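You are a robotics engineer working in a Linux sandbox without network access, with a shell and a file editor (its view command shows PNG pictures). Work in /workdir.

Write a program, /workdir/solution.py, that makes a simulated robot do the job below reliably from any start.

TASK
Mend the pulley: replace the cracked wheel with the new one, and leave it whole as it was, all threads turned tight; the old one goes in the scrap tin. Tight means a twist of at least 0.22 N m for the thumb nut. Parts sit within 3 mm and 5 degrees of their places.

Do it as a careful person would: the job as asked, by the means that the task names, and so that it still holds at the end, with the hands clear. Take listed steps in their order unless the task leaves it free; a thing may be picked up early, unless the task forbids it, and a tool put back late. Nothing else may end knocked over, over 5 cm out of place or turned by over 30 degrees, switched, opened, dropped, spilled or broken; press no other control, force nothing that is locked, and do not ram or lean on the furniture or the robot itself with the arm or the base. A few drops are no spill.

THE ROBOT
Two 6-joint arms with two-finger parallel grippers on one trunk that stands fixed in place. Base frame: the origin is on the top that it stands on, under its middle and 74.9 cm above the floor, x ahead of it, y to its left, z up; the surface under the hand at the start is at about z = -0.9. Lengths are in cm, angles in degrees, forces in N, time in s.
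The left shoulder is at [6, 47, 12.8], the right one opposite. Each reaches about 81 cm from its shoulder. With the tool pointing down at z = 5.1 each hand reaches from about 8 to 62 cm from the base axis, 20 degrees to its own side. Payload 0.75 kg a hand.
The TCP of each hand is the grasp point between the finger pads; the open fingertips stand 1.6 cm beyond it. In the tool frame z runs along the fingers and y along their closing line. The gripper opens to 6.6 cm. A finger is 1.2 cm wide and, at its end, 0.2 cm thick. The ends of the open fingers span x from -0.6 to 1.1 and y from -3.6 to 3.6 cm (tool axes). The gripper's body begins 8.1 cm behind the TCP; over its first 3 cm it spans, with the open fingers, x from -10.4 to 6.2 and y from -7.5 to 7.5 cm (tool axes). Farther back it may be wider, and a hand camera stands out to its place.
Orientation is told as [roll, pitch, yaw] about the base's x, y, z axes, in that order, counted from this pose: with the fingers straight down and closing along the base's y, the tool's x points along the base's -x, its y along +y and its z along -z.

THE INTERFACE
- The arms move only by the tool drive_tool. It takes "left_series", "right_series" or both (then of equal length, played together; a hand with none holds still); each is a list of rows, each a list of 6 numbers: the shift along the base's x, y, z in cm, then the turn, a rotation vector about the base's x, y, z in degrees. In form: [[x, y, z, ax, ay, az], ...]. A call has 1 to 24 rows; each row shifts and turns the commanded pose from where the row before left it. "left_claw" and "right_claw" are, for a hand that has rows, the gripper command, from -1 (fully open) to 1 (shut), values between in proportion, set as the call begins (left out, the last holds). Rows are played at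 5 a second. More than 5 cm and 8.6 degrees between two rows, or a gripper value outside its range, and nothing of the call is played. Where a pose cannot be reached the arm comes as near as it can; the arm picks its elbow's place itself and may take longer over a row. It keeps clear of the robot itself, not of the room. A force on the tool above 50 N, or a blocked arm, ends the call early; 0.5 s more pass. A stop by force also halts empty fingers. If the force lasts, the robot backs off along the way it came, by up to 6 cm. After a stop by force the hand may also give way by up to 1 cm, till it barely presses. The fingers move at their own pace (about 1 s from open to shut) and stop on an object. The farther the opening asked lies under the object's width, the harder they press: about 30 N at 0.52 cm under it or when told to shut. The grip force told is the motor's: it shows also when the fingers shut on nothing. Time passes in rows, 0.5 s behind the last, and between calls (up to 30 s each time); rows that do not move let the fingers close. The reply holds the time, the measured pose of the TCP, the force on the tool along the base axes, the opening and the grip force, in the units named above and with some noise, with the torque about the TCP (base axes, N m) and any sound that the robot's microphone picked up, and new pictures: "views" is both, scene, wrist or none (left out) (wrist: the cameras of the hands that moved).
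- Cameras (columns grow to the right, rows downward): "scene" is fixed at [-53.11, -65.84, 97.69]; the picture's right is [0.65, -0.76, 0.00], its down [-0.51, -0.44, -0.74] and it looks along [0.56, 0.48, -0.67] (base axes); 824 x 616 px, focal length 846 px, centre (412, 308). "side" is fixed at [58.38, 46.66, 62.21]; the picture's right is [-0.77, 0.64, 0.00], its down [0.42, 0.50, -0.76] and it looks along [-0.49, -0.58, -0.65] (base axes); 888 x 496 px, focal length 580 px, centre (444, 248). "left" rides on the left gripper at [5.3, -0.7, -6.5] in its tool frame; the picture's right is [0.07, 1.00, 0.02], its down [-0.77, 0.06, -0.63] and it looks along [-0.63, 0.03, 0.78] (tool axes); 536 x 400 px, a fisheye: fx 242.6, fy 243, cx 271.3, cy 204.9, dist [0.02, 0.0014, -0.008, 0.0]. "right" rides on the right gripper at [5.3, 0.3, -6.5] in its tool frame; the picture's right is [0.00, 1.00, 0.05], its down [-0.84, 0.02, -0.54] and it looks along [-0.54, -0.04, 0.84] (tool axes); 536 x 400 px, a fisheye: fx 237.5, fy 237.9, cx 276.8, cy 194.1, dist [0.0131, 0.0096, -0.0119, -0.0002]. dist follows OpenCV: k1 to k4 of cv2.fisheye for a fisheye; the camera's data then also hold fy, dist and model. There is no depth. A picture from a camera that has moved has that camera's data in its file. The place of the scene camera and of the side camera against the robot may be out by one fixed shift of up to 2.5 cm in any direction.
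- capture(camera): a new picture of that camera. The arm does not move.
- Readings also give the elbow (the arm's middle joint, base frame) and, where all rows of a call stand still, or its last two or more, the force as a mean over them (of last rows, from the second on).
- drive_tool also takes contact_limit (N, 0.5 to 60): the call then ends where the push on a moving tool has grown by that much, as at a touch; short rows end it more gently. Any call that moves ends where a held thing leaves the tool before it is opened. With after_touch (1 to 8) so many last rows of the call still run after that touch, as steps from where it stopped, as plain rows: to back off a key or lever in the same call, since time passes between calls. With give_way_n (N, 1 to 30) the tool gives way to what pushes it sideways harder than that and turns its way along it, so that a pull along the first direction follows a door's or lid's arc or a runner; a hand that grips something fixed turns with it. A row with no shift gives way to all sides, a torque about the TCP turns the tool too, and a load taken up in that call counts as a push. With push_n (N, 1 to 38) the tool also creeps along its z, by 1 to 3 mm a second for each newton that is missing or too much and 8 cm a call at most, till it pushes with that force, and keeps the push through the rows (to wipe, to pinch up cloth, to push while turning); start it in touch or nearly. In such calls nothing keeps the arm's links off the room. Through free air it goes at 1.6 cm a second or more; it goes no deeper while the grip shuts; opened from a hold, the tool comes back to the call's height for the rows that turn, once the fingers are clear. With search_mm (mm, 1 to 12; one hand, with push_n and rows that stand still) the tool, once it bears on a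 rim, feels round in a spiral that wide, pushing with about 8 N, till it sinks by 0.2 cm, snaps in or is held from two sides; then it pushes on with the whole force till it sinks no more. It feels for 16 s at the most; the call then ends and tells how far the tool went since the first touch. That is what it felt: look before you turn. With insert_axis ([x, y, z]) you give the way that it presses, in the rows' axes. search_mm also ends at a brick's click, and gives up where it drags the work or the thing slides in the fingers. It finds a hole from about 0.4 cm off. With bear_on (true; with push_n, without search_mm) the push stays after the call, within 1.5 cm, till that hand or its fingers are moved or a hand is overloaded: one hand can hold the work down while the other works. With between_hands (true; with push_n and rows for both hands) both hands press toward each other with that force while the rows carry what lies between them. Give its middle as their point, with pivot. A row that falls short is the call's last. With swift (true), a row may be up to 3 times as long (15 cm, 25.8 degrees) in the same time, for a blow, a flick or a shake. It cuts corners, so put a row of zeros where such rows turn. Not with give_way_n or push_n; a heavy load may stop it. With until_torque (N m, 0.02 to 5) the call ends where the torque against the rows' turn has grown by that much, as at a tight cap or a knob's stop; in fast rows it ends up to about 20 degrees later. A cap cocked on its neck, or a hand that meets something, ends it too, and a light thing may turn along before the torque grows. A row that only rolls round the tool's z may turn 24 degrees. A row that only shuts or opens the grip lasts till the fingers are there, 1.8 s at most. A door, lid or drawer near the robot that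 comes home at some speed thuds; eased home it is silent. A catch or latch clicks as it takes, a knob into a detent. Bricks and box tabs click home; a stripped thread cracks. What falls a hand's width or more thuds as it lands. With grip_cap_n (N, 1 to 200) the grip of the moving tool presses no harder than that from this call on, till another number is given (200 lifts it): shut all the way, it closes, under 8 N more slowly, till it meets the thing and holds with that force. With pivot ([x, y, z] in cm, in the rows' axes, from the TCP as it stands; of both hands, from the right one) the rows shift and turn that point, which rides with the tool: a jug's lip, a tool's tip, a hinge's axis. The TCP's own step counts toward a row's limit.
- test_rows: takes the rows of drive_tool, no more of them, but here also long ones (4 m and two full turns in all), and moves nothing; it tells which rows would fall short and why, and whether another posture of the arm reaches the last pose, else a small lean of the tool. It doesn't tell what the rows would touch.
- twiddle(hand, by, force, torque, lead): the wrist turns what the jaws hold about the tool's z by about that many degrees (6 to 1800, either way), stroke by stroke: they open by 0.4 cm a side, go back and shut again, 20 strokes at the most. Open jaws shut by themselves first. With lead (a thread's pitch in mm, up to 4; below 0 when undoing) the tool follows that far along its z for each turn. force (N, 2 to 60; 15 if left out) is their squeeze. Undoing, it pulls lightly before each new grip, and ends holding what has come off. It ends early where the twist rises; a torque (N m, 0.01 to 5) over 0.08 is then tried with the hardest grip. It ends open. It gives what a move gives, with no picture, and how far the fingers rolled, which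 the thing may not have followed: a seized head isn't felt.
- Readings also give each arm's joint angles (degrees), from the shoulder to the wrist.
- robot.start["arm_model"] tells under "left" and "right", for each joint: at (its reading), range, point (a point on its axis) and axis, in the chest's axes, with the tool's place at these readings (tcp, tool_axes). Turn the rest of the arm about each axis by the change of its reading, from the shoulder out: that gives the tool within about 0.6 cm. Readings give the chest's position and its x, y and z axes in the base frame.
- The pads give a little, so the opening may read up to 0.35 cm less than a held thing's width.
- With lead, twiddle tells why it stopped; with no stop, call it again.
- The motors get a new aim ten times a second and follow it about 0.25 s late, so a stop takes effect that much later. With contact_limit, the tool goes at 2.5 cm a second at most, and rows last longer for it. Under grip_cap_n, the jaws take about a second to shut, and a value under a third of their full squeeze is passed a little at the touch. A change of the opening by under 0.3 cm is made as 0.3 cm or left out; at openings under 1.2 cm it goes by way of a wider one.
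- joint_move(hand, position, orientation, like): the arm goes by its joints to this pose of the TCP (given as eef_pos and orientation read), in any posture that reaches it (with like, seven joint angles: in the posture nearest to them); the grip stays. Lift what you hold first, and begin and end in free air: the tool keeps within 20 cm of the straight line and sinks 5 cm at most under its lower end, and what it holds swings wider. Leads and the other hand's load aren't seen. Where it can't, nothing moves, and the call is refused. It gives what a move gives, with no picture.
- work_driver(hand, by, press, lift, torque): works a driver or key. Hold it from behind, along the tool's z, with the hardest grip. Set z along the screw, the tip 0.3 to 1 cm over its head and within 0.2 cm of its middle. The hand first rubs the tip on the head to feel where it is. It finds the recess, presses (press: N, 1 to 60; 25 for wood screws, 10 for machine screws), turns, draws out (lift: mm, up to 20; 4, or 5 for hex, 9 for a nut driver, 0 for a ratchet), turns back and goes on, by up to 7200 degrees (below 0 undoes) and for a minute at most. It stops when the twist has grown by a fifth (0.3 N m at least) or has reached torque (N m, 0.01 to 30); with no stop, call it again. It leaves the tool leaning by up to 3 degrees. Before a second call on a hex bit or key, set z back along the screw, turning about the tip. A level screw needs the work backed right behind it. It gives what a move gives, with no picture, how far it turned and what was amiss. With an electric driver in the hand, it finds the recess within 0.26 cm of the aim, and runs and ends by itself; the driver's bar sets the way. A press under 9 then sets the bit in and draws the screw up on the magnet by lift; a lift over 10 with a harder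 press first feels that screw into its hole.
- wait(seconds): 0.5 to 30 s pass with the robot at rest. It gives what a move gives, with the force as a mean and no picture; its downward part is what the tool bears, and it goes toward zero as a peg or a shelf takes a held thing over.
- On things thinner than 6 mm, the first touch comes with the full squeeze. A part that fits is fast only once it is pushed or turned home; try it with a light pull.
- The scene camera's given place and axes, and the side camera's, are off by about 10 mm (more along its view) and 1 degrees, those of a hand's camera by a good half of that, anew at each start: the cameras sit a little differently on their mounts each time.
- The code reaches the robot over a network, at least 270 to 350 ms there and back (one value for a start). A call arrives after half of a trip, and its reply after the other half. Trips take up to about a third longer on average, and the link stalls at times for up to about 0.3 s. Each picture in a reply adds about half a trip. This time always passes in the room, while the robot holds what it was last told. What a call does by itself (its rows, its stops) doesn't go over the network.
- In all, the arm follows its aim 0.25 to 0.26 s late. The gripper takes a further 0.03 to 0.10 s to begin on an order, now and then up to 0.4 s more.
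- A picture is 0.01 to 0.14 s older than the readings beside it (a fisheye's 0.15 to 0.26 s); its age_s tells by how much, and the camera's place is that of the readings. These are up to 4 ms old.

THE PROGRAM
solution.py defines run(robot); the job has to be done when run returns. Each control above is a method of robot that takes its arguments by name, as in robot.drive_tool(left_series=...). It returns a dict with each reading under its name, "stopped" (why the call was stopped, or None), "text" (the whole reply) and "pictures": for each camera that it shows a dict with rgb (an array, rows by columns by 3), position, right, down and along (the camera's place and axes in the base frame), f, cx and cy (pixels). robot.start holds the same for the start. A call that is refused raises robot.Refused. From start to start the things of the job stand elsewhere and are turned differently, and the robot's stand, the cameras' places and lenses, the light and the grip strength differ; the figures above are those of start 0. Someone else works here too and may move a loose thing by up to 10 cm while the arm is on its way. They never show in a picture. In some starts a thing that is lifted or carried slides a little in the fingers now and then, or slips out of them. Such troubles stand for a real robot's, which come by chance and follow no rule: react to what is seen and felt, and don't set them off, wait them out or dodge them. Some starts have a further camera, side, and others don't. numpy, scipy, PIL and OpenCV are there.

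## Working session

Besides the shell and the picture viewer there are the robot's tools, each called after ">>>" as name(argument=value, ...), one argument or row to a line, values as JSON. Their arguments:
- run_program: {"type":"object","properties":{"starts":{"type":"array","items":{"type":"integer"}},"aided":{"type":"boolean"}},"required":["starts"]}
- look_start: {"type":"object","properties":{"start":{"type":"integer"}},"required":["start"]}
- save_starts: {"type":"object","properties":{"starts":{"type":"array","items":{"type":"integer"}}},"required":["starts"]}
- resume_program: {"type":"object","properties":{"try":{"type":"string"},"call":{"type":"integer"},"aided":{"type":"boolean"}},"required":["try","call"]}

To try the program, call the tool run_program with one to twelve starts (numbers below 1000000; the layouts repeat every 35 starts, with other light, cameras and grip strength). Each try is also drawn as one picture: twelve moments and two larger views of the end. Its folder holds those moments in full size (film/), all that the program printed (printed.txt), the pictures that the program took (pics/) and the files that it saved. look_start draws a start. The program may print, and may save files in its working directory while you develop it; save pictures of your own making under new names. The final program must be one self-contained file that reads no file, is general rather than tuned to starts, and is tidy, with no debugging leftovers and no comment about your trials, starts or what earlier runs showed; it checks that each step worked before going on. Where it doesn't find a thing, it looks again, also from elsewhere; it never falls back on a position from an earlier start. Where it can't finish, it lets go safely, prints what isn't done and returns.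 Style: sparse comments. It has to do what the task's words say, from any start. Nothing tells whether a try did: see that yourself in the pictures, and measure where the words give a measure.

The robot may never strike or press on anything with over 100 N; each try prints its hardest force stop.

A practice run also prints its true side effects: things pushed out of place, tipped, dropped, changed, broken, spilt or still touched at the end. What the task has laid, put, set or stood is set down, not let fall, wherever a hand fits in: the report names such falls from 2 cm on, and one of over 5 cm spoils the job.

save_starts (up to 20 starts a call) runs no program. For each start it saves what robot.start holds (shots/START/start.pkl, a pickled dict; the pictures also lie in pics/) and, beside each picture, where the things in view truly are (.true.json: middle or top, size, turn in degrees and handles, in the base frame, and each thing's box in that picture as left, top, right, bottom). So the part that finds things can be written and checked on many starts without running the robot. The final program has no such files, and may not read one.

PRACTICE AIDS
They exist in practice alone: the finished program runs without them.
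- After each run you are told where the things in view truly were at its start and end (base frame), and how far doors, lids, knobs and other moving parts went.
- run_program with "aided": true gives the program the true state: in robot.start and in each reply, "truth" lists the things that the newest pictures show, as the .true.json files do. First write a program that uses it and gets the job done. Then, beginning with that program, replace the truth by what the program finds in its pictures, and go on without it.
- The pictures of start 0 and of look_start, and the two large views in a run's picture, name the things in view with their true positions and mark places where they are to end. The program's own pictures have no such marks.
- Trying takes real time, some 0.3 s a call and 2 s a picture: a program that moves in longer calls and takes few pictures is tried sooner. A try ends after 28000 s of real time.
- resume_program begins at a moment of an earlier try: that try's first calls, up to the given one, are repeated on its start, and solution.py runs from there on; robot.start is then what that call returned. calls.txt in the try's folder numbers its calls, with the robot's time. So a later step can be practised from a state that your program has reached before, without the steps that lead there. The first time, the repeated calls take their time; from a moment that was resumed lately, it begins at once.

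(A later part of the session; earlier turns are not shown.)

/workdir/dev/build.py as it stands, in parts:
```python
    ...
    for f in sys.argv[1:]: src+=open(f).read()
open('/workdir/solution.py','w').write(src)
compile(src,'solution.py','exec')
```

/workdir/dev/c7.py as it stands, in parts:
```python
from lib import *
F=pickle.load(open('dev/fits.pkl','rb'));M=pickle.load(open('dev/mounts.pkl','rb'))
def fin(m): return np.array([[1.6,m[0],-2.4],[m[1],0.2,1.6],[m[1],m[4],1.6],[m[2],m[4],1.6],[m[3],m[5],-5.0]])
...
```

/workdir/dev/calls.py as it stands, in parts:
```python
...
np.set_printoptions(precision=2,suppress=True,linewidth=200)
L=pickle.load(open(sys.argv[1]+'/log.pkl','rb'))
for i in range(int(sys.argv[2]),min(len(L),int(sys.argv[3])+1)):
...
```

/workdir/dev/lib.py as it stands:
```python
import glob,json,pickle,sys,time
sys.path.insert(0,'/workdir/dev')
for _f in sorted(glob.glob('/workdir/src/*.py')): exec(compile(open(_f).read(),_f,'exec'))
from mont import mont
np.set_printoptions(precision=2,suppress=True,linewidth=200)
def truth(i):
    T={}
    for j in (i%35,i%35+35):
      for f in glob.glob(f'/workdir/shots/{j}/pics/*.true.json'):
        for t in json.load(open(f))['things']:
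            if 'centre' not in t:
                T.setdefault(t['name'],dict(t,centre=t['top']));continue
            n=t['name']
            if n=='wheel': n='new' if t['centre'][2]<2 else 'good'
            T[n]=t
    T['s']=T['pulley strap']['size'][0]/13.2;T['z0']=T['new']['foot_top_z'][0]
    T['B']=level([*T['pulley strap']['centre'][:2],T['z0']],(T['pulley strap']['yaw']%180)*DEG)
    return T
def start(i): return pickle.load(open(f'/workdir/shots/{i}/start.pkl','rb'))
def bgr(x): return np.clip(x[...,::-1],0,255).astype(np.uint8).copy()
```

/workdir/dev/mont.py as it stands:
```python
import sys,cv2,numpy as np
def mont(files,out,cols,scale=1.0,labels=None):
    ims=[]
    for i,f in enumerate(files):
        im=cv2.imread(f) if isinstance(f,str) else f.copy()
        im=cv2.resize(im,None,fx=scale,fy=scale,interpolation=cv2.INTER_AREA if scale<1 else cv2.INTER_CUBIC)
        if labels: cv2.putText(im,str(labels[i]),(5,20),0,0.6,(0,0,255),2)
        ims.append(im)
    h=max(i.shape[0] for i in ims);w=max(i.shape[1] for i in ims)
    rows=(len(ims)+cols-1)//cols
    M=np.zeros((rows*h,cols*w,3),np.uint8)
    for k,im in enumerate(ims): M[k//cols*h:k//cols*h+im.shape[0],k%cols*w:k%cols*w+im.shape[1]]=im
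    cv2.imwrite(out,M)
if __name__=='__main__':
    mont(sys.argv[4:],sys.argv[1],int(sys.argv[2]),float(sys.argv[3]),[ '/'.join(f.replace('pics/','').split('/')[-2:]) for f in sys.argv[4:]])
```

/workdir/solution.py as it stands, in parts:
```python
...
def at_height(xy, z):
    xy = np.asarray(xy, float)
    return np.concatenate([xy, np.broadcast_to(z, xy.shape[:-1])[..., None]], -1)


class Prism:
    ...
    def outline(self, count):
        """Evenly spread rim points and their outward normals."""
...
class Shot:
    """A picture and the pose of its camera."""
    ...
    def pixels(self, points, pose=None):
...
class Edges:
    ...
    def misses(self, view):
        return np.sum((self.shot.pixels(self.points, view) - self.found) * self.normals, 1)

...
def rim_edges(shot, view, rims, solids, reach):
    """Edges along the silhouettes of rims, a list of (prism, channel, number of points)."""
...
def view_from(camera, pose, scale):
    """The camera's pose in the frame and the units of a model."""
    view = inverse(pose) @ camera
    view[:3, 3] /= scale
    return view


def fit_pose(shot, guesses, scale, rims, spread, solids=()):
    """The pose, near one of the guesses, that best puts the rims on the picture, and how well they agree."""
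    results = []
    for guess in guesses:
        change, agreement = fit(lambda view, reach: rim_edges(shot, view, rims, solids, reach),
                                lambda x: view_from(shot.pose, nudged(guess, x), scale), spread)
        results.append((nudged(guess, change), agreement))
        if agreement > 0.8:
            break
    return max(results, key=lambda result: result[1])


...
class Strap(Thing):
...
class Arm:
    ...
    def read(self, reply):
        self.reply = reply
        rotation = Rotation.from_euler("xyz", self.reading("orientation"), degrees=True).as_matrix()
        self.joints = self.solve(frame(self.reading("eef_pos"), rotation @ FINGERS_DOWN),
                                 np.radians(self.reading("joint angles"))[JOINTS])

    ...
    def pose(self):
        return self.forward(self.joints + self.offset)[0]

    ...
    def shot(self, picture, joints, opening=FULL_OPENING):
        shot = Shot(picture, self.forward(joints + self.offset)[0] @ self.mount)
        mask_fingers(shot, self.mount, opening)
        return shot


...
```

```bash
cd /workdir && ls runs; ls runs/012_start0 runs/012_start0/pics | head -80; cut -c1-260 runs/012_start0/notes.txt
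```

```text
003_start0
004_start0
005_start0
005_start16
005_start23
005_start25
006_start0
007_start0
008_start1
008_start10
008_start20
008_start24
008_start3
008_start31
009_start0
009_start1
009_start23
010_start0
010_start16
011_start0
011_start1
011_start10
011_start23
012_start0
012_start1
012_start3
runs/012_start0:
calls.txt
film
film.png
log.pkl
notes.txt
pics
printed.txt
solution.py

runs/012_start0/pics:
000_left.json
000_left.png
000_right.json
000_right.png
000_scene.json
000_scene.png
000_side.json
000_side.png
003_left.json
003_left.png
006_left.json
006_left.png
011_right.json
011_right.png
014_right.json
014_right.png
019_right.json
019_right.png
023_left.json
023_left.png
026_left.json
026_left.png
029_left.json
029_left.png
035_right.json
035_right.png
101_right.json
101_right.png
104_right.json
104_right.png
125_left.json
125_left.png
183_left.json
183_left.png
185_left.json
185_left.png
206_left.json
206_left.png
209_left.json
209_left.png
223_left.json
223_left.png
225_left.json
225_left.png
247_right.json
247_right.png
250_right.json
250_right.png
266_right.json
266_right.png
268_right.json
268_right.png
269_right.json
269_right.png
288_right.json
288_right.png
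290_right.json
290_right.png
306_right.json
306_right.png
308_right.json
308_right.png
310_right.json
310_right.png
337_right.json
337_right.png
342_left.json
342_left.png
344_left.json
[0 t=0] STEP find the pulley, the new wheel and the tin
[6 t=12] mount 1.00
[12 t=24] mount 1.00
[12 t=24] sighting left 0.92 [18.44  0.86  0.59]
[12 t=24] calibrate [17.91  1.17  0.18] 99.80 [-0.09  0.34  0.26  0.52  0.31  0.05] [0. 0. 0. 0. 0. 0.] [0.1]
[12 t=24] sighting left 0.95 [17.5   1.08 -0.45]
[12 t=24] calibrate [18.31  0.86 -0.92] 101.86 [0.07 0.61 0.19 0.15 0.39 0.72] [0. 0. 0. 0. 0. 0.] [2.02 1.97]
[12 t=24] sighting right 0.98 [17.43 -1.43 -0.62]
[12 t=24] calibrate [18.05  0.14 -1.02] 103.52 [ 0.58  1.   -0.86  0.19  0.94  0.62] [ 1.22  0.34 -0.07 -1.38 -2.26 -0.75] [1.7  2.25 0.41]
[12 t=24] sighting right 0.97 [18.18  0.43 -1.27]
[12 t=24] calibrate [17.89  0.35 -0.86] 102.95 [ 0.64  0.83 -0.68  0.18  0.95  0.53] [ 1.57  0.5  -0.3  -1.2  -2.25 -0.14] [1.76 2.23 1.4  1.69]
[12 t=24] travel right [ 20.   -35.    24.    -0.71] [17.43 -4.16 17.14  0.16]  4.44
[14 t=32] sighting right 0.95 [17.88  0.35 -0.84]
[14 t=32] calibrate [17.86  0.36 -0.85] 102.93 [ 0.66  0.81 -0.67  0.18  0.96  0.51] [ 1.62  0.54 -0.35 -1.23 -2.23 -0.16] [1.76 2.24 1.24 1.86 0.69]
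[14 t=32] travel right [17.43 -4.16 17.14  0.16] [ 20.   -35.    24.    -0.71]  4.44
[15 t=37] travel left [20.   35.   24.    0.71] [18.33  4.86 17.15 -0.39]  4.44
[17 t=42] sighting left 0.96 [17.35  0.02 -0.77]
[17 t=42] calibrate [18.16  0.27 -0.97] 102.95 [-0.41  0.94 -0.51  0.12  0.69 -0.97] [ 1.26  0.55 -0.15 -1.23 -2.42 -0.12] [3.06 2.36 1.24 1.88 0.67 1.22]
[17 t=42] travel left [18.33  4.86 17.15 -0.39] [18.66  4.78 13.03 -0.4 ]  4.33
[19 t=46] sighting left 0.91 [18.11  0.23 -1.04]
[19 t=46] calibrate [18.22  0.3  -1.07] 103.10 [-0.51  0.91 -0.42  0.08  0.67 -1.1 ] [ 1.2   0.61 -0.13 -1.23 -2.5  -0.14] [3.25 2.3  1.26 1.9  0.68 1.14 1.03]
[19 t=46] travel left [18.66  4.78 13.03 -0.4 ] [17.72 -4.21 12.93  2.81]  3.98
[21 t=52] sighting left 0.88 [18.13  0.25 -1.15]
[21 t=52] calibrate [18.35  0.35 -0.97] 103.41 [-0.67  0.63 -0.37 -0.01  0.76 -1.38] [ 1.06  0.64 -0.51 -1.22 -2.17 -0.17] [3.31 2.85 1.21 1.93 0.69 1.19 0.92 2.31]
[21 t=52] whiteness -0.94 0.72
[21 t=52] recognise scrap tin 0.96 0.57 [ 14.8  -25.2   -0.97] [ 14.96 -25.01  -0.93] 172.64
[21 t=52] recognise new wheel 1.00 1.00 [  2.4  -14.8   -0.97] [  2.53 -14.78  -1.  ] -0.00
[21 t=52] STEP take a nut off
[21 t=52] travel left [17.72 -4.21 12.93  2.81] [20.   35.   24.    0.71]  4.16
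[22 t=60] stroke_range [-162.  162.] 1.59
[23 t=61] travel right [ 20.   -35.    24.    -0.71] [17.84 -4.17 13.03  0.16]  4.00
[25 t=67] bearings 0.92 [ 0.02  0.04  0.01 -0.04 -0.05  0.17]
[25 t=67] grip_nut 0.98 [-0.   -0.01  0.02]
[36 t=82] shut_on_nut [-0.02 -0.03  0.15] p=[17.82 -4.2   8.17] roll=-162.2 lag=[ 0.04  0.3  -0.17 -0.12  0.1  -0.07] F=[-2.0, -3.3, -0.1] Tz=0.03 w=3.0 g=30.1 
[37 t=86] turn_nut 324.00 [-0.03  0.    0.15] p=[17.81 -4.17  8.29] roll=161.0 lag=[ 0.01  0.19  0.   -0.09 -0.07 -0.92] F=[-0.1, -1.3, 2.2] Tz=-0.13 w=3.0 g=29.4  [([18.5, 4.8, 6.8], -97.0, 0), ([17.4, -4.3, 6.9], -134.0, 0)]
[40 t=92] shut_on_nut [-0.03 -0.01  0.14] p=[17.81 -4.18  8.28] roll=-161.7 lag=[-0.04  0.22 -0.05  0.02 -0.01  0.29] F=[0.3, 1.6, 0.4] Tz=0.16 w=2.92 g=29.5 
[41 t=96] turn_nut 324.00 [-0.04  0.02  0.12] p=[17.8  -4.15  8.38] roll=160.9 lag=[ 0.    0.09  0.11 -0.13 -0.16 -1.02] F=[-0.8, -3.2, 1.1] Tz=-0.13 w=2.92 g=30.2  [([18.5, 4.8, 6.8], -97.0, 0), ([17.4, -4.3, 7.0], -171.0, 0)]
[44 t=102] shut_on_nut [0.   0.04 0.14] p=[17.84 -4.13  8.4 ] roll=-161.7 lag=[-0.01  0.17  0.01 -0.01  0.07  0.33] F=[0.9, -0.2, 0.6] Tz=0.08 w=3.0 g=29.8 
[45 t=106] turn_nut 324.00 [0.   0.06 0.1 ] p=[17.84 -4.11  8.47] roll=161.1 lag=[ 0.05  0.12  0.02 -0.15  0.12 -0.77] F=[0.3, 2.3, -0.8] Tz=-0.09 w=3.0 g=29.8  [([18.5, 4.8, 6.8], -97.0, 0), ([17.4, -4.3, 7.1], 152.0, 0)]
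[48 t=113] shut_on_nut [0.01 0.04 0.13] p=[17.84 -4.13  8.51] roll=-161.7 lag=[ 0.04  0.15  0.03 -0.1   0.04  0.4 ] F=[-1.0, -1.2, 0.2] Tz=0.07 w=3.04 g=29.5 
[49 t=116] turn_nut 324.00 [-0.    0.03  0.1 ] p=[17.83 -4.14  8.59] roll=161.0 lag=[ 0.06  0.12  0.02 -0.18  0.02 -0.85] F=[-0.9, -1.2, -1.5] Tz=-0.1 w=3.04 g=29.8  [([18.5, 4.8, 6.8], -97.0, 0), ([17.4, -4.3, 7.2], 115.0, 0)]
[50 t=118] pull 0.01 p=[17.83 -4.13  8.6 ] roll=161.4 lag=[ 0.04 -1.14 -0.88 -0.14  1.   -0.49] F=[-1.7, -3.9, -22.2] Tz=-0.08 w=3.04 g=29.8 
[54 t=126] shut_on_nut [-0.02  0.13  0.09] p=[17.82 -4.04  8.58] roll=-161.9 lag=[-0.03 -0.08  0.31 -0.08 -0.11  0.11] F=[-0.2, 2.6, -0.4] Tz=-0.05 w=3.0 g=30.6 
[55 t=130] turn_nut 324.00 [0.05 0.11 0.1 ] p=[17.88 -4.06  8.7 ] roll=161.2 lag=[ 0.05 -0.08  0.31 -0.07 -0.11 -0.7 ] F=[-0.1, 3.7, 0.1] Tz=-0.09 w=3.0 g=29.9  [([18.5, 4.8, 6.8], -97.0, 0), ([17.4, -4.3, 7.3], 79.0, 0)]
[56 t=132] pull -0.00 p=[17.88 -4.05  8.7 ] roll=161.7 lag=[ 0.04 -1.19 -0.82 -0.06  1.17 -0.22] F=[-0.7, -2.3, -25.1] Tz=-0.04 w=3.0 g=29.7 
[60 t=140] shut_on_nut [0.01 0.01 0.09] p=[17.84 -4.16  8.7 ] roll=-161.8 lag=[ 0.04 -0.08  0.32 -0.07 -0.43  0.27] F=[0.3, 1.2, -0.2] Tz=0.12 w=2.92 g=29.7 
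[61 t=144] turn_nut 324.00 [-0.02  0.01  0.11] p=[17.81 -4.16  8.83] roll=161.5 lag=[-0.   -0.06  0.32 -0.07 -0.45 -0.46] F=[0.5, 0.1, 0.7] Tz=-0.11 w=2.92 g=30.4  [([18.5, 4.8, 6.8], -97.0, 0), ([17.4, -4.3, 7.5], 41.0, 0)]
[62 t=146] pull -0.00 p=[17.81 -4.16  8.83] roll=161.9 lag=[-0.01 -1.16 -0.86 -0.05  0.87 -0.08] F=[-0.1, 3.7, -15.5] Tz=-0.07 w=2.92 g=30.1 
[66 t=153] shut_on_nut [0.01 0.08 0.12] p=[17.84 -4.09  8.84] roll=-161.6 lag=[-0.01 -0.05  0.33 -0.03 -0.25  0.41] F=[2.0, 6.8, 0.4] Tz=0.05 w=2.96 g=30.5 
[67 t=157] turn_nut 324.00 [0.02 0.06 0.1 ] p=[17.85 -4.11  8.94] roll=161.1 lag=[ 0.02 -0.11  0.38 -0.05 -0.36 -0.85] F=[-0.4, 2.3, 0.2] Tz=-0.08 w=2.96 g=29.9  [([18.5, 4.8, 6.8], -97.0, 0), ([17.4, -4.3, 7.6], 4.0, 0)]
[68 t=158] pull 0.01 p=[17.85 -4.11  8.95] roll=161.9 lag=[ 0.05 -1.18 -0.81 -0.11  0.96 -0.  ] F=[0.3, 4.0, -11.2] Tz=-0.14 w=2.96 g=30.2 
[72 t=166] shut_on_nut [0.01 0.   0.12] p=[17.85 -4.17  8.96] roll=-161.7 lag=[ 0.04 -0.05  0.33 -0.07 -0.47  0.36] F=[0.6, 3.4, -0.1] Tz=-0.04 w=3.04 g=30.0 
[73 t=170] turn_nut 324.00 [-0.05  0.01  0.06] p=[17.78 -4.16  9.02] roll=161.6 lag=[-0.07 -0.16  0.38  0.01 -0.54 -0.36] F=[0.3, 0.8, 0.0] Tz=-0.09 w=3.04 g=29.6  [([18.5, 4.8, 6.8], -97.0, 0), ([17.4, -4.3, 7.6], -31.0, 0)]
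[74 t=171] pull 0.82 p=[17.8  -4.27  9.84] roll=162.2 lag=[-0.06 -0.43 -0.36  0.1  -0.31  0.1 ] F=[-0.3, -0.1, -5.5] Tz=-0.07 w=3.04 g=30.0 
[76 t=174] grasp thumb nut 0.87 [ 0.1  -0.03  2.21] [ 0.01 -0.01  2.3 ] [1.49 0.29] -25.86
[76 t=174] lay_down thumb nut [ 26.62 -19.89   1.33  -1.03] 3.51
[76 t=174] travel right [17.84 -4.17 13.03  2.83] [ 26.62 -19.89  13.03  -1.03]  4.31
[78 t=181] grasp thumb nut 0.90 [ 0.01 -0.01  2.3 ] [-0.04 -0.01  2.37] [2.01 0.38] -25.86
[90 t=196] set_down thumb nut -0.08 p=[ 26.75 -19.9    1.32] roll=-59.2 lag=[ 0.03  1.26  0.58  0.06 -0.47  0.15] F=[-0.6, 1.2, 12.8] Tz=-0.08 w=3.04 g=29.7 
[93 t=202] STEP take a nut off
[93 t=202] travel right [ 26.75 -19.9   13.03  -1.03] [ 20.   -35.    24.    -0.71]  4.44
[94 t=205] stroke_range [-162.  162.] 1.59
[95 t=206] travel left [20.   35.   24.    0.71] [18.86  4.87 13.03 -0.41]  4.00
[97 t=211] bearings 0.91 [-0.   -0.03  0.01  0.22 -0.03  0.06]
[97 t=211] grip_nut 0.98 [-0.    0.    0.01]
[108 t=226] shut_on_nut [-0.04 -0.03 -0.18] p=[18.82  4.83  7.84] roll=-162.2 lag=[-0.1  -0.2  -0.06  0.09  0.2   0.1 ] F=[1.5, -4.1, -0.1] Tz=0.04 w=2.96 g=30.0 
[109 t=230] turn_nut 324.00 [-0.   -0.05 -0.2 ] p=[18.86  4.81  7.94] roll=161.4 lag=[-0.08 -0.2  -0.08  0.14  0.32  0.49] F=[2.3, -5.4, -0.4] Tz=-0.11 w=2.96 g=30.2  [([18.5, 4.8, 6.9], -134.0, 0), ([26.2, -20.1, -0.1], 86.0, 0)]
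[112 t=236] shut_on_nut [-0.13  0.08 -0.23] p=[18.72  4.95  7.9 ] roll=-161.9 lag=[-0.08 -0.14 -0.26 -0.11  0.09 -0.01] F=[2.0, -2.7, -0.5] Tz=-0.08 w=2.96 g=29.8 
[113 t=240] turn_nut 324.00 [ 0.01  0.12 -0.25] p=[18.86  4.98  8.  ] roll=161.1 lag=[-0.01 -0.21 -0.18  0.16  0.02  0.75] F=[0.5, -0.9, -0.1] Tz=-0.12 w=2.96 g=30.2  [([18.5, 4.8, 7.0], -170.0, 0), ([26.2, -20.1, -0.1], 86.0, 0)]
[116 t=246] shut_on_nut [-0.12  0.08 -0.25] p=[18.73  4.95  8.  ] roll=-161.8 lag=[-0.06 -0.21 -0.18 -0.15 -0.01 -0.07] F=[-0.5, 1.2, 0.9] Tz=-0.11 w=3.0 g=29.9 
[117 t=250] turn_nut 324.00 [-0.01  0.13 -0.23] p=[18.84  4.99  8.13] roll=161.2 lag=[-0.06 -0.29 -0.02  0.22 -0.25  0.58] F=[0.5, -1.1, -0.5] Tz=-0.11 w=3.0 g=29.6  [([18.5, 4.8, 7.1], 154.0, 0), ([26.2, -20.1, -0.1], 86.0, 0)]
[120 t=256] shut_on_nut [-0.1   0.07 -0.19] p=[18.75  4.94  8.18] roll=-161.8 lag=[-0.09 -0.16 -0.13 -0.01 -0.05 -0.16] F=[0.7, -0.8, 0.0] Tz=0.0 w=3.04 g=30.0 
[121 t=260] turn_nut 324.00 [ 0.02  0.09 -0.2 ] p=[18.87  4.96  8.28] roll=161.2 lag=[-0.01 -0.22 -0.07  0.16 -0.08  0.66] F=[0.0, 0.1, 0.3] Tz=-0.08 w=3.04 g=30.2  [([18.5, 4.8, 7.2], 117.0, 0), ([26.2, -20.1, -0.1], 86.0, 0)]
[122 t=262] pull 0.00 p=[18.87  4.96  8.28] roll=161.8 lag=[-0.01 -1.13 -0.92  0.17  0.73  0.05] F=[-1.1, 2.6, -14.2] Tz=-0.1 w=3.04 g=30.5 
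[126 t=269] shut_on_nut [-0.1   0.08 -0.2 ] p=[18.75  4.95  8.28] roll=-161.8 lag=[-0.09 -0.15 -0.17 -0.01 -0.02 -0.16] F=[-0.4, -0.4, 0.4] Tz=0.11 w=3.0 g=30.0 
[127 t=273] turn_nut 324.00 [-0.01  0.08 -0.2 ] p=[18.85  4.95  8.4 ] roll=161.4 lag=[-0.06 -0.27  0.03  0.19 -0.22  0.49] F=[0.5, 0.8, -0.7] Tz=-0.12 w=3.0 g=30.3  [([18.5, 4.8, 7.3], 80.0, 0), ([26.2, -20.1, -0.1], 86.0, 0)]
[128 t=274] pull 0.01 p=[18.85  4.95  8.41] roll=161.8 lag=[-0.07 -1.18 -0.82  0.2   0.58  0.09] F=[2.3, -4.4, -10.6] Tz=0.0 w=3.0 g=30.2 
[132 t=282] shut_on_nut [-0.06 -0.01 -0.16] p=[18.8   4.86  8.44] roll=-161.9 lag=[-0.04 -0.22  0.02 -0.08 -0.01 -0.09] F=[2.3, -8.1, -0.1] Tz=-0.03 w=2.92 g=30.0 
[133 t=285] turn_nut 324.00 [ 0.01  0.   -0.19] p=[18.87  4.87  8.53] roll=161.2 lag=[-0.03 -0.24 -0.01  0.09  0.06  0.76] F=[0.8, -2.4, -0.5] Tz=-0.13 w=2.92 g=30.6  [([18.5, 4.8, 7.5], 44.0, 0), ([26.2, -20.1, -0.1], 86.0, 0)]
[134 t=286] pull 0.01 p=[18.87  4.87  8.54] roll=161.7 lag=[-0.03 -1.15 -0.87  0.1   0.89  0.26] F=[-1.3, 4.3, -20.2] Tz=-0.06 w=2.92 g=30.2 
[138 t=294] shut_on_nut [-0.06 -0.01 -0.05] p=[18.8   4.86  8.66] roll=-161.8 lag=[-0.03 -0.21  0.22 -0.11 -0.31 -0.16] F=[1.2, -4.5, 0.0] Tz=0.0 w=3.0 g=30.3 
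[139 t=298] turn_nut 324.00 [ 0.01  0.   -0.06] p=[18.87  4.87  8.77] roll=161.1 lag=[ 0.02 -0.17  0.15 -0.01 -0.19  0.95] F=[2.2, -5.8, 0.3] Tz=-0.12 w=2.96 g=30.8  [([18.5, 4.8, 7.6], 8.0, 0), ([26.2, -20.1, -0.1], 86.0, 0)]
[140 t=299] pull 0.01 p=[18.87  4.87  8.78] roll=161.6 lag=[-0.04 -1.2  -0.79  0.13  0.76  0.33] F=[-0.7, 2.4, -21.4] Tz=-0.11 w=2.96 g=30.0 
[144 t=306] shut_on_nut [-0.07  0.02 -0.01] p=[18.79  4.89  8.82] roll=-161.9 lag=[-0.03 -0.13  0.18 -0.11 -0.36  0.04] F=[1.1, -5.1, 0.0] Tz=0.11 w=3.04 g=29.8 
[145 t=310] turn_nut 324.00 [ 0.03  0.08 -0.1 ] p=[18.89  4.95  8.85] roll=161.0 lag=[ 0.1  -0.15  0.04 -0.08 -0.23  1.06] F=[0.7, -0.2, 1.3] Tz=-0.07 w=3.04 g=30.0  [([18.5, 4.8, 7.6], -29.0, 0), ([26.2, -20.1, -0.1], 86.0, 0)]
[146 t=312] pull 0.86 p=[18.92  4.83  9.71] roll=161.9 lag=[ 0.06 -0.73  0.2   0.01 -0.63  0.08] F=[0.1, 0.1, -6.2] Tz=-0.06 w=3.04 g=29.6 
[148 t=315] grasp thumb nut 0.92 [-0.03  0.06  2.05] [0.   0.01 2.28] [2.27 0.07] -5.37
[148 t=315] lay_down thumb nut [ 9.09 15.79  1.31  0.57] 3.67
[148 t=315] travel left [18.86  4.87 13.03  2.83] [ 9.09 15.79 13.03  0.57]  4.31
[150 t=321] grasp thumb nut 0.98 [0.   0.01 2.28] [-0.1   0.02  2.35] [ 3.86 -0.13] -5.37
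[163 t=337] set_down thumb nut -0.14 p=[ 8.88 15.49  1.24] roll=33.1 lag=[-0.12  1.59  0.83  0.03 -0.47 -0.08] F=[-0.7, 3.0, 19.1] Tz=0.02 w=3.04 g=30.3 
[166 t=342] STEP take the strap off
[166 t=342] best_yaw strap [18.31  0.05  6.62 -0.37] 0.41
[167 t=343] travel left [ 8.88 15.49 13.03  0.58] [18.86  4.87 13.03 -0.41]  4.78
[169 t=347] bearings 0.89 [-0.02  0.01  0.03  0.07 -0.04  0.01]
[169 t=347] travel left [18.86  4.87 13.03 -0.41] [18.31  0.05 13.03 -0.37]  5.11
[172 t=352] close_on strap 0.41 [18.35  0.35  4.82] [-0.01  0.08 -0.01  0.   -0.    0.1 ]
[182 t=363] down [-0.1  -0.    0.09] p=[18.22  0.05  6.72] roll=-20.9 lag=[ 0.09  0.87  0.27  0.06 -0.02 -0.05] F=[0.0, -1.4, 2.9] Tz=0.08 w=4.8 g=0.0 
[183 t=364] shut [-0.09 -0.    0.08] 3.31 p=[18.23  0.05  6.71] roll=-21.1 lag=[-0.12  0.2  -0.18  0.06  0.14 -0.03] F=[1.3, -3.4, 0.7] Tz=0.07 w=3.28 g=29.6 
[185 t=367] grasp strap 0.65 [0.31 0.08 1.88] [ 0.22 -0.    2.02] [-0.05  0.18] -0.06
[185 t=367] lay_down strap [25.34 21.23  1.05  0.03] 3.59
[185 t=367] travel left [18.31  0.05 13.03 -0.37] [25.34 21.23 13.03  0.03]  4.31
[187 t=374] grasp strap 0.62 [ 0.22 -0.    2.02] [ 0.22 -0.    2.03] [-0.53  0.3 ] -0.17
[200 t=390] set_down strap -0.19 p=[25.42 21.03  0.87] roll=1.8 lag=[ 0.11  1.53  0.75  0.03 -0.71  0.05] F=[-0.2, 0.8, 12.1] Tz=0.08 w=3.28 g=30.0 
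[203 t=395] STEP put the cracked wheel in the tin
[203 t=395] travel left [25.42 21.03 13.03  0.03] [20.   35.   24.    0.71]  4.44
[204 t=398] best_yaw cracked wheel [17.87 -3.88  4.86  0.16] 0.46
[205 t=400] travel right [ 20.   -35.    24.    -0.71] [17.84 -4.17 13.03  0.16]  4.44
[207 t=405] bearings 0.93 [-0.01  0.03  0.06 -0.14 -0.   -0.02]
[207 t=405] travel right [17.84 -4.17 13.03  0.16] [17.87 -3.88 13.03  0.16]  5.11
[210 t=409] close_on cracked wheel 0.44 [17.84 -4.17  3.06] [-0.01 -0.01 -0.   -0.   -0.   -0.  ]
[222 t=422] down [ 0.06 -0.07 -0.02] p=[17.93 -3.95  4.85] roll=9.1 lag=[-0.11  0.71  0.32 -0.03 -0.11  0.06] F=[-0.1, 1.0, 2.9] Tz=-0.02 w=6.6 g=0.0 
[223 t=424] shut [ 0.03 -0.1  -0.06] 5.79 p=[17.9  -3.98  4.81] roll=8.9 lag=[ 0.12  0.08 -0.26 -0.14  0.13  0.09] F=[0.0, 2.3, -0.1] Tz=-0.06 w=5.72 g=30.3 
[225 t=428] grasp cracked wheel 0.65 [0.2  0.03 1.74] [ 0.16 -0.    1.9 ] [1.26 0.22] 0.09
[225 t=428] best_yaw cracked wheel [ 15.06 -24.88   1.27  -0.26] 1.22
[225 t=428] travel right [17.87 -3.88 13.03  0.16] [ 15.06 -24.88  19.03  -0.26]  4.81
[227 t=433] recognise scrap tin 0.61 0.76 [ 14.56 -25.11  -0.97] [ 14.79 -25.11  -0.94] -6.48
[228 t=434] grasp cracked wheel 0.92 [ 0.16 -0.    1.9 ] [ 0.16 -0.    1.89] [0.88 0.18] 0.09
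[240 t=450] set_down cracked wheel 0.06 p=[ 15.12 -24.57   1.28] roll=-15.4 lag=[ 0.01  1.36  1.2  -0.17 -0.79  0.41] F=[-2.3, -2.7, 23.1] Tz=-0.14 w=5.72 g=29.7 
[243 t=456] STEP fit the new wheel
[243 t=456] best_yaw new wheel [  2.3  -14.59   0.8    0.76] 3.30
[244 t=456] travel right [ 15.12 -24.57  13.03  -0.27] [  2.3  -14.59  13.03   0.76]  3.90
[246 t=461] recognise new wheel 1.00 0.99 [  2.43 -14.58  -0.97] [  2.53 -14.67  -0.98] 0.00
[248 t=464] close_on new wheel 0.96 [  2.53 -14.67  -0.98] [ 0.03  0.01 -0.02 -0.   -0.    0.  ]
[260 t=477] down [-0.02  0.12 -0.05] p=[  2.3  -14.35   0.75] roll=43.7 lag=[-0.32  0.4   0.69  0.17 -0.15 -0.27] F=[-0.6, 2.2, 2.5] Tz=0.04 w=6.6 g=0.0 
[261 t=478] shut [-0.02  0.03 -0.  ] 5.79 p=[  2.31 -14.44   0.8 ] roll=43.6 lag=[-0.02 -0.12  0.17 -0.02 -0.19  0.02] F=[0.5, 0.2, -0.3] Tz=0.09 w=5.72 g=30.4 
[263 t=483] grasp new wheel 0.86 [0.33 0.   1.8 ] [ 0.39 -0.01  1.76] [-1.34  0.05] -36.81
[263 t=483] best_yaw new wheel [17.87 -3.78  4.83  0.16] 0.42
[263 t=483] travel right [  2.33 -14.47  13.03   0.76] [17.84 -4.17 13.03  0.16]  2.46
[265 t=488] bearings 0.90 [ 0.   -0.01 -0.02  0.01 -0.01  0.02]
[267 t=491] grasp new wheel 0.81 [ 0.39 -0.01  1.76] [ 0.39 -0.01  1.76] [-1.25  0.11] -36.81
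[272 t=497] entry new wheel [0.02 0.05 0.05] p=[17.89 -3.74  9.22] roll=8.8 lag=[-0.26  0.58  0.6   0.11 -0.29  0.04] F=[-0.7, 0.9, 2.3] Tz=-0.01 w=5.72 g=29.8 
[289 t=514] sunk new wheel [ 0.01  0.08 -0.06] p=[17.88 -3.7   4.76] roll=8.9 lag=[-0.25  1.27  0.89  0.03 -0.91  0.09] F=[-0.9, 1.9, 15.4] Tz=-0.06 w=5.68 g=29.8 
[293 t=520] seated new wheel 0.96 [-0.1   0.06 -0.02 -0.68  0.43 -0.  ]
[293 t=520] STEP put the strap back
[293 t=520] travel right [17.88 -3.7  13.03  0.15] [ 20.   -35.    24.    -0.71]  4.44
[294 t=524] best_yaw strap [25.51 20.96  0.67  0.03] 3.38
[295 t=525] travel left [20.   35.   24.    0.71] [25.51 20.96 13.03  0.03]  4.44
[297 t=530] recognise strap 1.00 0.37 [25.22 21.4  -0.97] [24.87 21.08 -0.91] 129.12
[299 t=533] close_on strap 0.34 [25.22 21.4  -0.97] [ 0.06 -0.1  -0.1   0.   -0.   -1.  ]
[299 t=533] TROUBLE the strap is not seen under the hand
[300 t=536] best_yaw strap [25.41 21.17  0.83  0.05] 3.57
[301 t=537] travel left [25.81 21.46 13.03  0.03] [25.41 21.17 13.03  0.05]  10.98
[303 t=539] recognise strap 1.00 0.30 [25.42 21.3  -0.97] [25.29 21.41 -0.92] 129.06
[305 t=543] close_on strap 0.40 [25.42 21.3  -0.97] [-0.15  0.01 -0.12  0.    0.   -1.11]
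[305 t=543] TROUBLE the strap is not seen under the hand
[306 t=545] best_yaw strap [25.61 21.07  0.83  0.05] 3.50
[307 t=547] travel left [26.01 21.37 13.03  0.05] [25.61 21.07 13.03  0.05]  10.95
[309 t=549] recognise strap 1.00 0.42 [25.62 21.2  -0.97] [25.75 21.75 -0.94] 129.84
[311 t=553] close_on strap 0.38 [25.62 21.2  -0.97] [-0.28  0.01 -0.22  0.   -0.   -1.01]
[311 t=553] TROUBLE the strap is not seen under the hand
[312 t=555] best_yaw strap [25.81 20.97  0.83  0.05] 3.44
[313 t=557] travel left [26.21 21.27 13.03  0.05] [25.81 20.97 13.03  0.05]  10.91
[315 t=559] recognise strap 1.00 0.39 [25.52 21.1  -0.97] [24.9  21.03 -0.92] 129.59
[317 t=563] close_on strap 0.33 [25.52 21.1  -0.97] [-0.02  0.24 -0.2   0.    0.   -2.66]
[317 t=563] TROUBLE the strap is not seen under the hand
[318 t=565] best_yaw strap [25.71 20.87  0.83  0.05] 3.35
[319 t=566] travel left [26.11 21.17 13.03  0.05] [25.71 20.87 13.03  0.05]  10.85
[321 t=568] recognise strap 1.00 0.29 [25.42 21.3  -0.97] [25.3  21.4  -0.91] 128.95
[323 t=572] close_on strap 0.36 [25.42 21.3  -0.97] [-0.16  0.01 -0.09  0.   -0.   -0.99]
[323 t=572] TROUBLE the strap is not seen under the hand
[324 t=574] best_yaw strap [25.61 21.07  0.83  0.05] 3.50
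[325 t=576] travel left [26.01 21.37 13.03  0.05] [25.61 21.07 13.03  0.05]  10.95
[327 t=578] recognise strap 1.00 0.35 [25.32 21.5  -0.97] [25.7  21.87 -0.88] 133.61
[329 t=582] close_on strap 0.34 [25.32 21.5  -0.97] [-0.09 -0.1  -0.03  0.   -0.   -1.12]
[329 t=582] TROUBLE the strap is not seen under the hand
[330 t=584] best_yaw strap [25.51 21.27  0.83  0.05] 3.66
[331 t=586] travel left [25.91 21.57 13.03  0.05] [25.51 21.27 13.03  0.05]  11.04
[333 t=588] recognise strap 1.00 0.39 [25.22 21.4  -0.97] [24.86 21.05 -0.91] 128.96
[335 t=592] close_on strap 0.34 [25.22 21.4  -0.97] [ 0.05 -0.1  -0.1   0.   -0.   -1.2 ]
[335 t=592] TROUBLE the strap is not seen under the hand
[336 t=594] travel left [25.81 21.47 13.03  0.05] [20.   35.   24.    0.71]  4.44
```

View /workdir/start0/pics/000_scene.png

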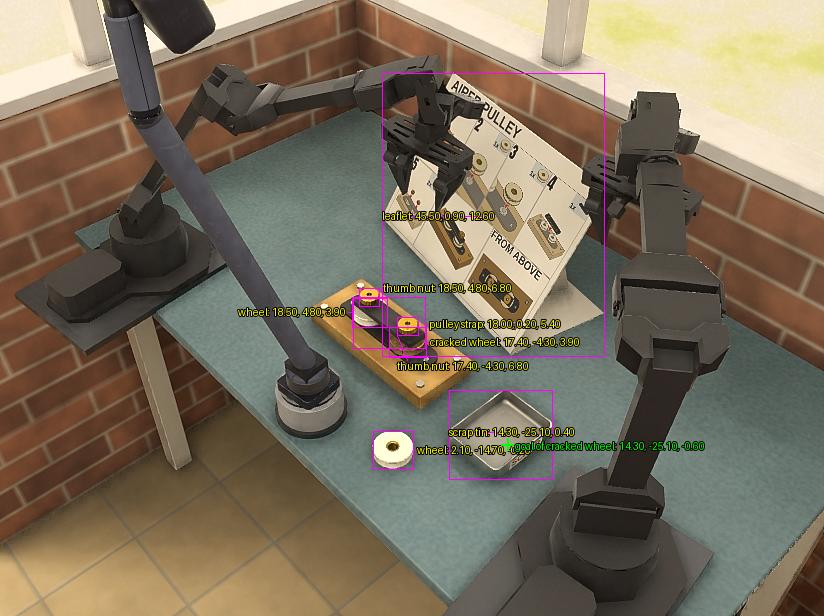

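```bash
cd /workdir && ls runs/012_start0/pics/*.png | tail -22; python dev/mont.py /tmp/m.png 3 1.0 runs/012_start0/pics/{206_left,209_left,223_left,342_left,344_left,337_right}.png; cut -c1-220 runs/012_start1/notes.txt | tail -40; cat runs/012_start3/notes.txt | tail
```

```text
runs/012_start0/pics/268_right.png
runs/012_start0/pics/269_right.png
runs/012_start0/pics/288_right.png
runs/012_start0/pics/290_right.png
runs/012_start0/pics/306_right.png
runs/012_start0/pics/308_right.png
runs/012_start0/pics/310_right.png
runs/012_start0/pics/337_right.png
runs/012_start0/pics/342_left.png
runs/012_start0/pics/344_left.png
runs/012_start0/pics/348_left.png
runs/012_start0/pics/350_left.png
runs/012_start0/pics/355_left.png
runs/012_start0/pics/357_left.png
runs/012_start0/pics/361_left.png
runs/012_start0/pics/363_left.png
runs/012_start0/pics/367_left.png
runs/012_start0/pics/369_left.png
runs/012_start0/pics/374_left.png
runs/012_start0/pics/376_left.png
runs/012_start0/pics/380_left.png
runs/012_start0/pics/382_left.png
[266 t=615] best_yaw thumb nut [17.72  0.23  1.86 -0.06] -1.55
[267 t=616] travel left [20.   35.   24.    0.71] [17.72  0.23 13.71 -0.06]  4.44
[269 t=622] not recognised thumb nut [np.float32(0.31152344)]
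[269 t=622] travel left [17.72  0.23 13.71 -0.06] [21.    3.   22.    1.24]  5.86
[271 t=626] not recognised thumb nut [np.float32(0.3125)]
[271 t=626] travel left [21.    3.   22.    1.24] [20.   35.   24.    0.71]  4.44
[272 t=630] travel right [ 20.   -35.    24.    -0.71] [21.   -3.   22.   -1.24]  4.44
[274 t=636] not recognised thumb nut [np.float32(0.2932129)]
[274 t=636] travel right [21.   -3.   22.   -1.24] [ 20.   -35.    24.    -0.71]  4.44
[275 t=640] travel left [20.   35.   24.    0.71] [17.   12.   22.    1.27]  4.44
[277 t=645] not recognised thumb nut [np.float32(0.3125)]
[277 t=645] travel left [17.   12.   22.    1.27] [20.   35.   24.    0.71]  4.44
[278 t=648] travel right [ 20.   -35.    24.    -0.71] [ 17.   -12.    22.    -1.27]  4.44
[280 t=653] not recognised thumb nut [np.float32(0.29159546)]
[280 t=653] travel right [ 17.   -12.    22.    -1.27] [ 20.   -35.    24.    -0.71]  4.44
[281 t=657] travel left [20.   35.   24.    0.71] [20.   22.   25.    1.06]  4.44
[283 t=660] not recognised thumb nut [np.float32(0.31201172)]
[283 t=660] travel left [20.   22.   25.    1.06] [20.   35.   24.    0.71]  4.44
[284 t=663] travel right [ 20.   -35.    24.    -0.71] [ 20.   -22.    25.    -1.06]  4.44
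[286 t=667] not recognised thumb nut [np.float32(0.2944336)]
[286 t=667] travel right [ 20.   -22.    25.    -1.06] [ 20.   -35.    24.    -0.71]  4.44
[287 t=669] travel left [20.   35.   24.    0.71] [ 7.   23.   25.    1.53]  4.31
[289 t=674] not recognised thumb nut [np.float32(0.2290039)]
[289 t=674] travel left [ 7.   23.   25.    1.53] [20.   35.   24.    0.71]  4.31
[290 t=677] travel right [ 20.   -35.    24.    -0.71] [  7.   -23.    25.    -1.53]  4.31
[292 t=681] not recognised thumb nut [np.float32(0.283844)]
[292 t=681] travel right [  7.   -23.    25.    -1.53] [ 20.   -35.    24.    -0.71]  4.31
[293 t=684] travel left [20.   35.   24.    0.71] [26.  30.  22.   0.7]  4.44
[295 t=688] not recognised thumb nut [np.float32(0.29449463)]
[295 t=688] travel left [26.  30.  22.   0.7] [20.   35.   24.    0.71]  4.44
[296 t=690] travel right [ 20.   -35.    24.    -0.71] [ 26.  -30.   22.   -0.7]  4.44
[298 t=693] not recognised thumb nut [np.float32(0.29589844)]
[298 t=693] travel right [ 26.  -30.   22.   -0.7] [ 20.   -35.    24.    -0.71]  4.44
[299 t=696] travel left [20.   35.   24.    0.71] [14.   32.   22.    1.08]  3.00
[301 t=699] not recognised thumb nut [np.float32(0.32586268)]
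[301 t=699] travel left [14.   32.   22.    1.08] [20.   35.   24.    0.71]  3.00
[302 t=701] travel right [ 20.   -35.    24.    -0.71] [ 14.   -32.    22.    -1.08]  3.00
[304 t=704] not recognised thumb nut [np.float32(0.29736328)]
[304 t=704] TROUBLE the thumb nut was not found
[304 t=704] travel right [ 14.   -32.    22.    -1.08] [ 20.   -35.    24.    -0.71]  3.00
  File "solution.py", line 755, in __init__
    self.arms = [Arm(robot, "left"), Arm(robot, "right")]
                                     ~~~^^^^^^^^^^^^^^^^
  File "solution.py", line 476, in __init__
    self.aim = self.solve(hand_down(self.position + 0.9 * UP, 0), self.joints)
               ~~~~~~~~~~^^^^^^^^^^^^^^^^^^^^^^^^^^^^^^^^^^^^^^^^^^^^^^^^^^^^^
  File "solution.py", line 500, in solve
    raise Trouble(f"the {self.side} arm cannot reach there")
<run_path>.Trouble: the right arm cannot reach there
```

View /tmp/m.png

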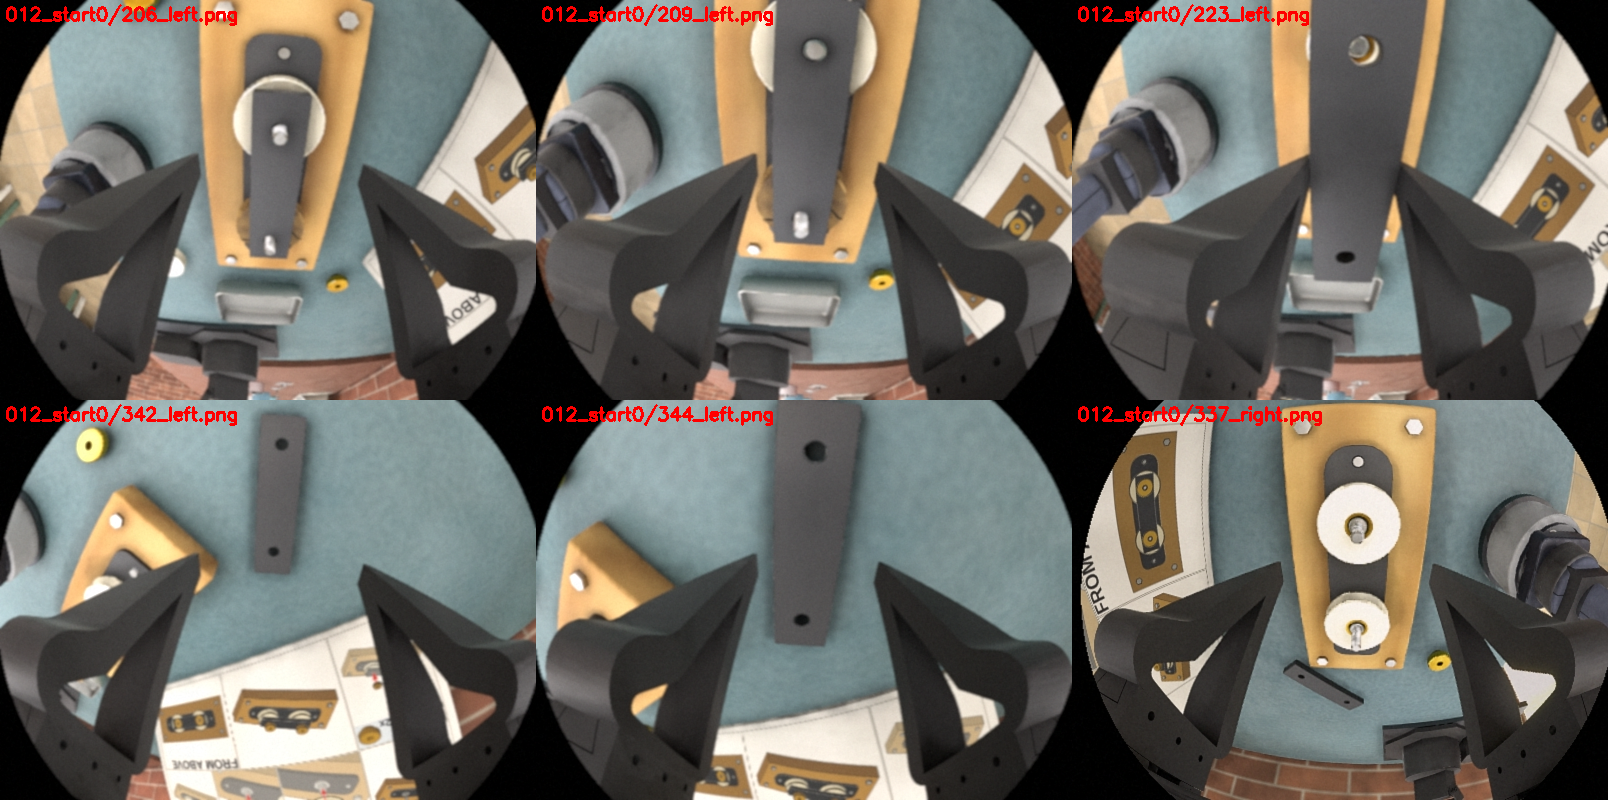

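```bash
cd /workdir && cat > dev/replay.py <<'EOF'
"""replay RUN...: reruns the run's own solution.py on its log and stores every fit_pose / spot call in RUN/fits.pkl"""
import sys,pickle,numpy as np,os
class Fake:
    class Refused(Exception): pass
    def __init__(s,L): s.L=L;s.start=L[0][2];s.i=0
    def __getattr__(s,n):
        def g(**k):
            s.i+=1
            if s.i>=len(s.L): raise SystemExit
            return s.L[s.i][2]
        return g
def replay(run):
    G={'__name__':'sol'};exec(compile(open(run+'/solution.py').read(),'solution.py','exec'),G)
    L=pickle.load(open(run+'/log.pkl','rb'));F=[];f=Fake(L);fp=G['fit_pose']
    def fit_pose(shot,guesses,scale,rims,spread,solids=()):
        r=fp(shot,guesses,scale,rims,spread,solids);fr=sys._getframe(1)
        th=next((fr.f_locals[k] for k in('thing','part','nut','self') if k in fr.f_locals),None)
        F.append(dict(call=f.i,where=fr.f_code.co_name,outer=fr.f_back.f_code.co_name,name=getattr(th,'name','pulley'),seated=getattr(th,'seated',None),rgb=shot.rgb.astype(np.uint8),clear=shot.clear.astype(np.uint8),focal=shot.focal,centre=shot.centre,dist=shot.dist,pose=shot.pose.copy(),guesses=guesses,scale=scale,spread=spread,result=r,truth=L[f.i][2].get('truth')))
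        return r
    G['fit_pose']=fit_pose
    r=G['Log'](f)
    try: G['_run'](r)
    except SystemExit: pass
    except Exception as e: print('exc',repr(e))
    pickle.dump(F,open(run+'/fits.pkl','wb'));print(run,len(F),'fits',f.i,'/',len(L))
if __name__=='__main__':
    from multiprocessing import Pool
    Pool(4).map(replay,sys.argv[1:])
EOF
cat >> dev/lib.py <<'EOF'
def note(*a): pass
def fits(run,**k):
    return [f for f in pickle.load(open(f'/workdir/runs/{run}/fits.pkl','rb')) if all(f[a]==b for a,b in k.items())]
def shot_of(f):
    s=Shot.__new__(Shot);s.rgb=f['rgb'].astype(np.float32);s.clear=f['clear'].astype(np.float32)
    s.focal,s.centre,s.dist,s.pose=f['focal'],f['centre'],f['dist'],f['pose'];return s
def draw(shot,pose,scale,rims,solids=(),zoom=3,reach=3,size=None):
    view=view_from(shot.pose,pose,scale);e=rim_edges(shot,view,rims,solids,reach)
    im=cv2.resize(bgr(shot.rgb*(0.75+0.25*shot.clear[...,None])),None,fx=zoom,fy=zoom,interpolation=cv2.INTER_CUBIC)
    allp=[]
    for prism,_,count in rims:
        xy,n=prism.outline(count);facing=np.sum((view[:2,3]-xy)*n,1)>0
        for p in shot.pixels(at_height(xy,np.where(facing,prism.low,prism.high)),view):
            allp.append(p);cv2.circle(im,tuple(((p+.5)*zoom).round().astype(int).tolist()),1,(0,0,255),-1)
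    for p,m in zip(e.found,e.misses(view)): cv2.circle(im,tuple(((p+.5)*zoom).round().astype(int).tolist()),1,(0,255,0) if abs(m)<1.2 else (255,0,255),-1)
    a=np.clip((np.min(allp,0)-15)*zoom,0,None).astype(int);b=((np.max(allp,0)+15)*zoom).astype(int)
    im=im[a[1]:b[1],a[0]:b[0]]
    if size and im.size: k=size/max(im.shape[:2]);im=cv2.resize(im,None,fx=k,fy=k,interpolation=cv2.INTER_AREA if k<1 else cv2.INTER_CUBIC)
    return im
EOF
nproc; free -g | head -2; df -h /workdir | tail -1; du -sh runs; time python dev/replay.py runs/012_start0 runs/012_start1
cat > /tmp/a.py <<'EOF'
exec(open('/workdir/dev/lib.py').read())
F=fits('012_start0',name='strap')
ims=[]
for f in F[:6]:
    print(f['where'],f['result'][1],f['scale'])
    ims.append(draw(shot_of(f),f['result'][0],f['scale'],Strap.rims,size=900))
mont(ims,'/tmp/m.png',6)
print([t for t in F[3]['truth'] if 'strap' in t['name']])
EOF
python /tmp/a.py
```

```text
2
               total        used        free      shared  buff/cache   available
Mem:               3           0           3           0           0           3
/dev/vda        252G  2.4G   79G   3% /
672M	runs
Trying again: the strap is not seen under the hand
Trying again: the strap is not seen under the hand
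Trying again: the strap is not seen under the hand
Trying again: the strap is not seen under the hand
Trying again: the strap is not seen under the hand
Trying again: the strap is not seen under the hand
Gave up: the strap is not seen under the hand. Not done: put the strap back; put a nut back; tighten that nut; put a nut back; tighten that nut.
runs/012_start0 47 fits 337 / 338
Trying again: stopped in row 6 (left hand): the held thing left the tool; the commanded pose is now the measured one
Trying again: the thumb nut was not found
Trying again: the thumb nut was not found
Trying again: the thumb nut was not found
Trying again: the thumb nut was not found
Trying again: the thumb nut was not found
Gave up: the thumb nut was not found. Not done: take a nut off; take a nut off; take the strap off; put the cracked wheel in the tin; fit the new wheel; put the strap back; put a nut back; tighten that nut; put a nut back; tighten that nut.
runs/012_start1 12 fits 305 / 306
close_on 0.40540540540540543 1.0341383578539523
check_grasp 0.6545454545454545 1.0341383578539523
check_grasp 0.6181818181818182 1.0341383578539523
recognise 0.36885245901639346 1.0341383578539523
close_on 0.3392857142857143 1.0341383578539523
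recognise 0.30327868852459017 1.0341383578539523
[{'name': 'pulley strap', 'centre': [25.2, 21.2, -0.4], 'size': [13.7, 3.3, 1.0], 'yaw': -51.0, 'tilt': 0, 'foot_top_z': [-0.9, 0.1]}]
real	0m40.345s
user	1m1.067s
sys	0m0.761s
```

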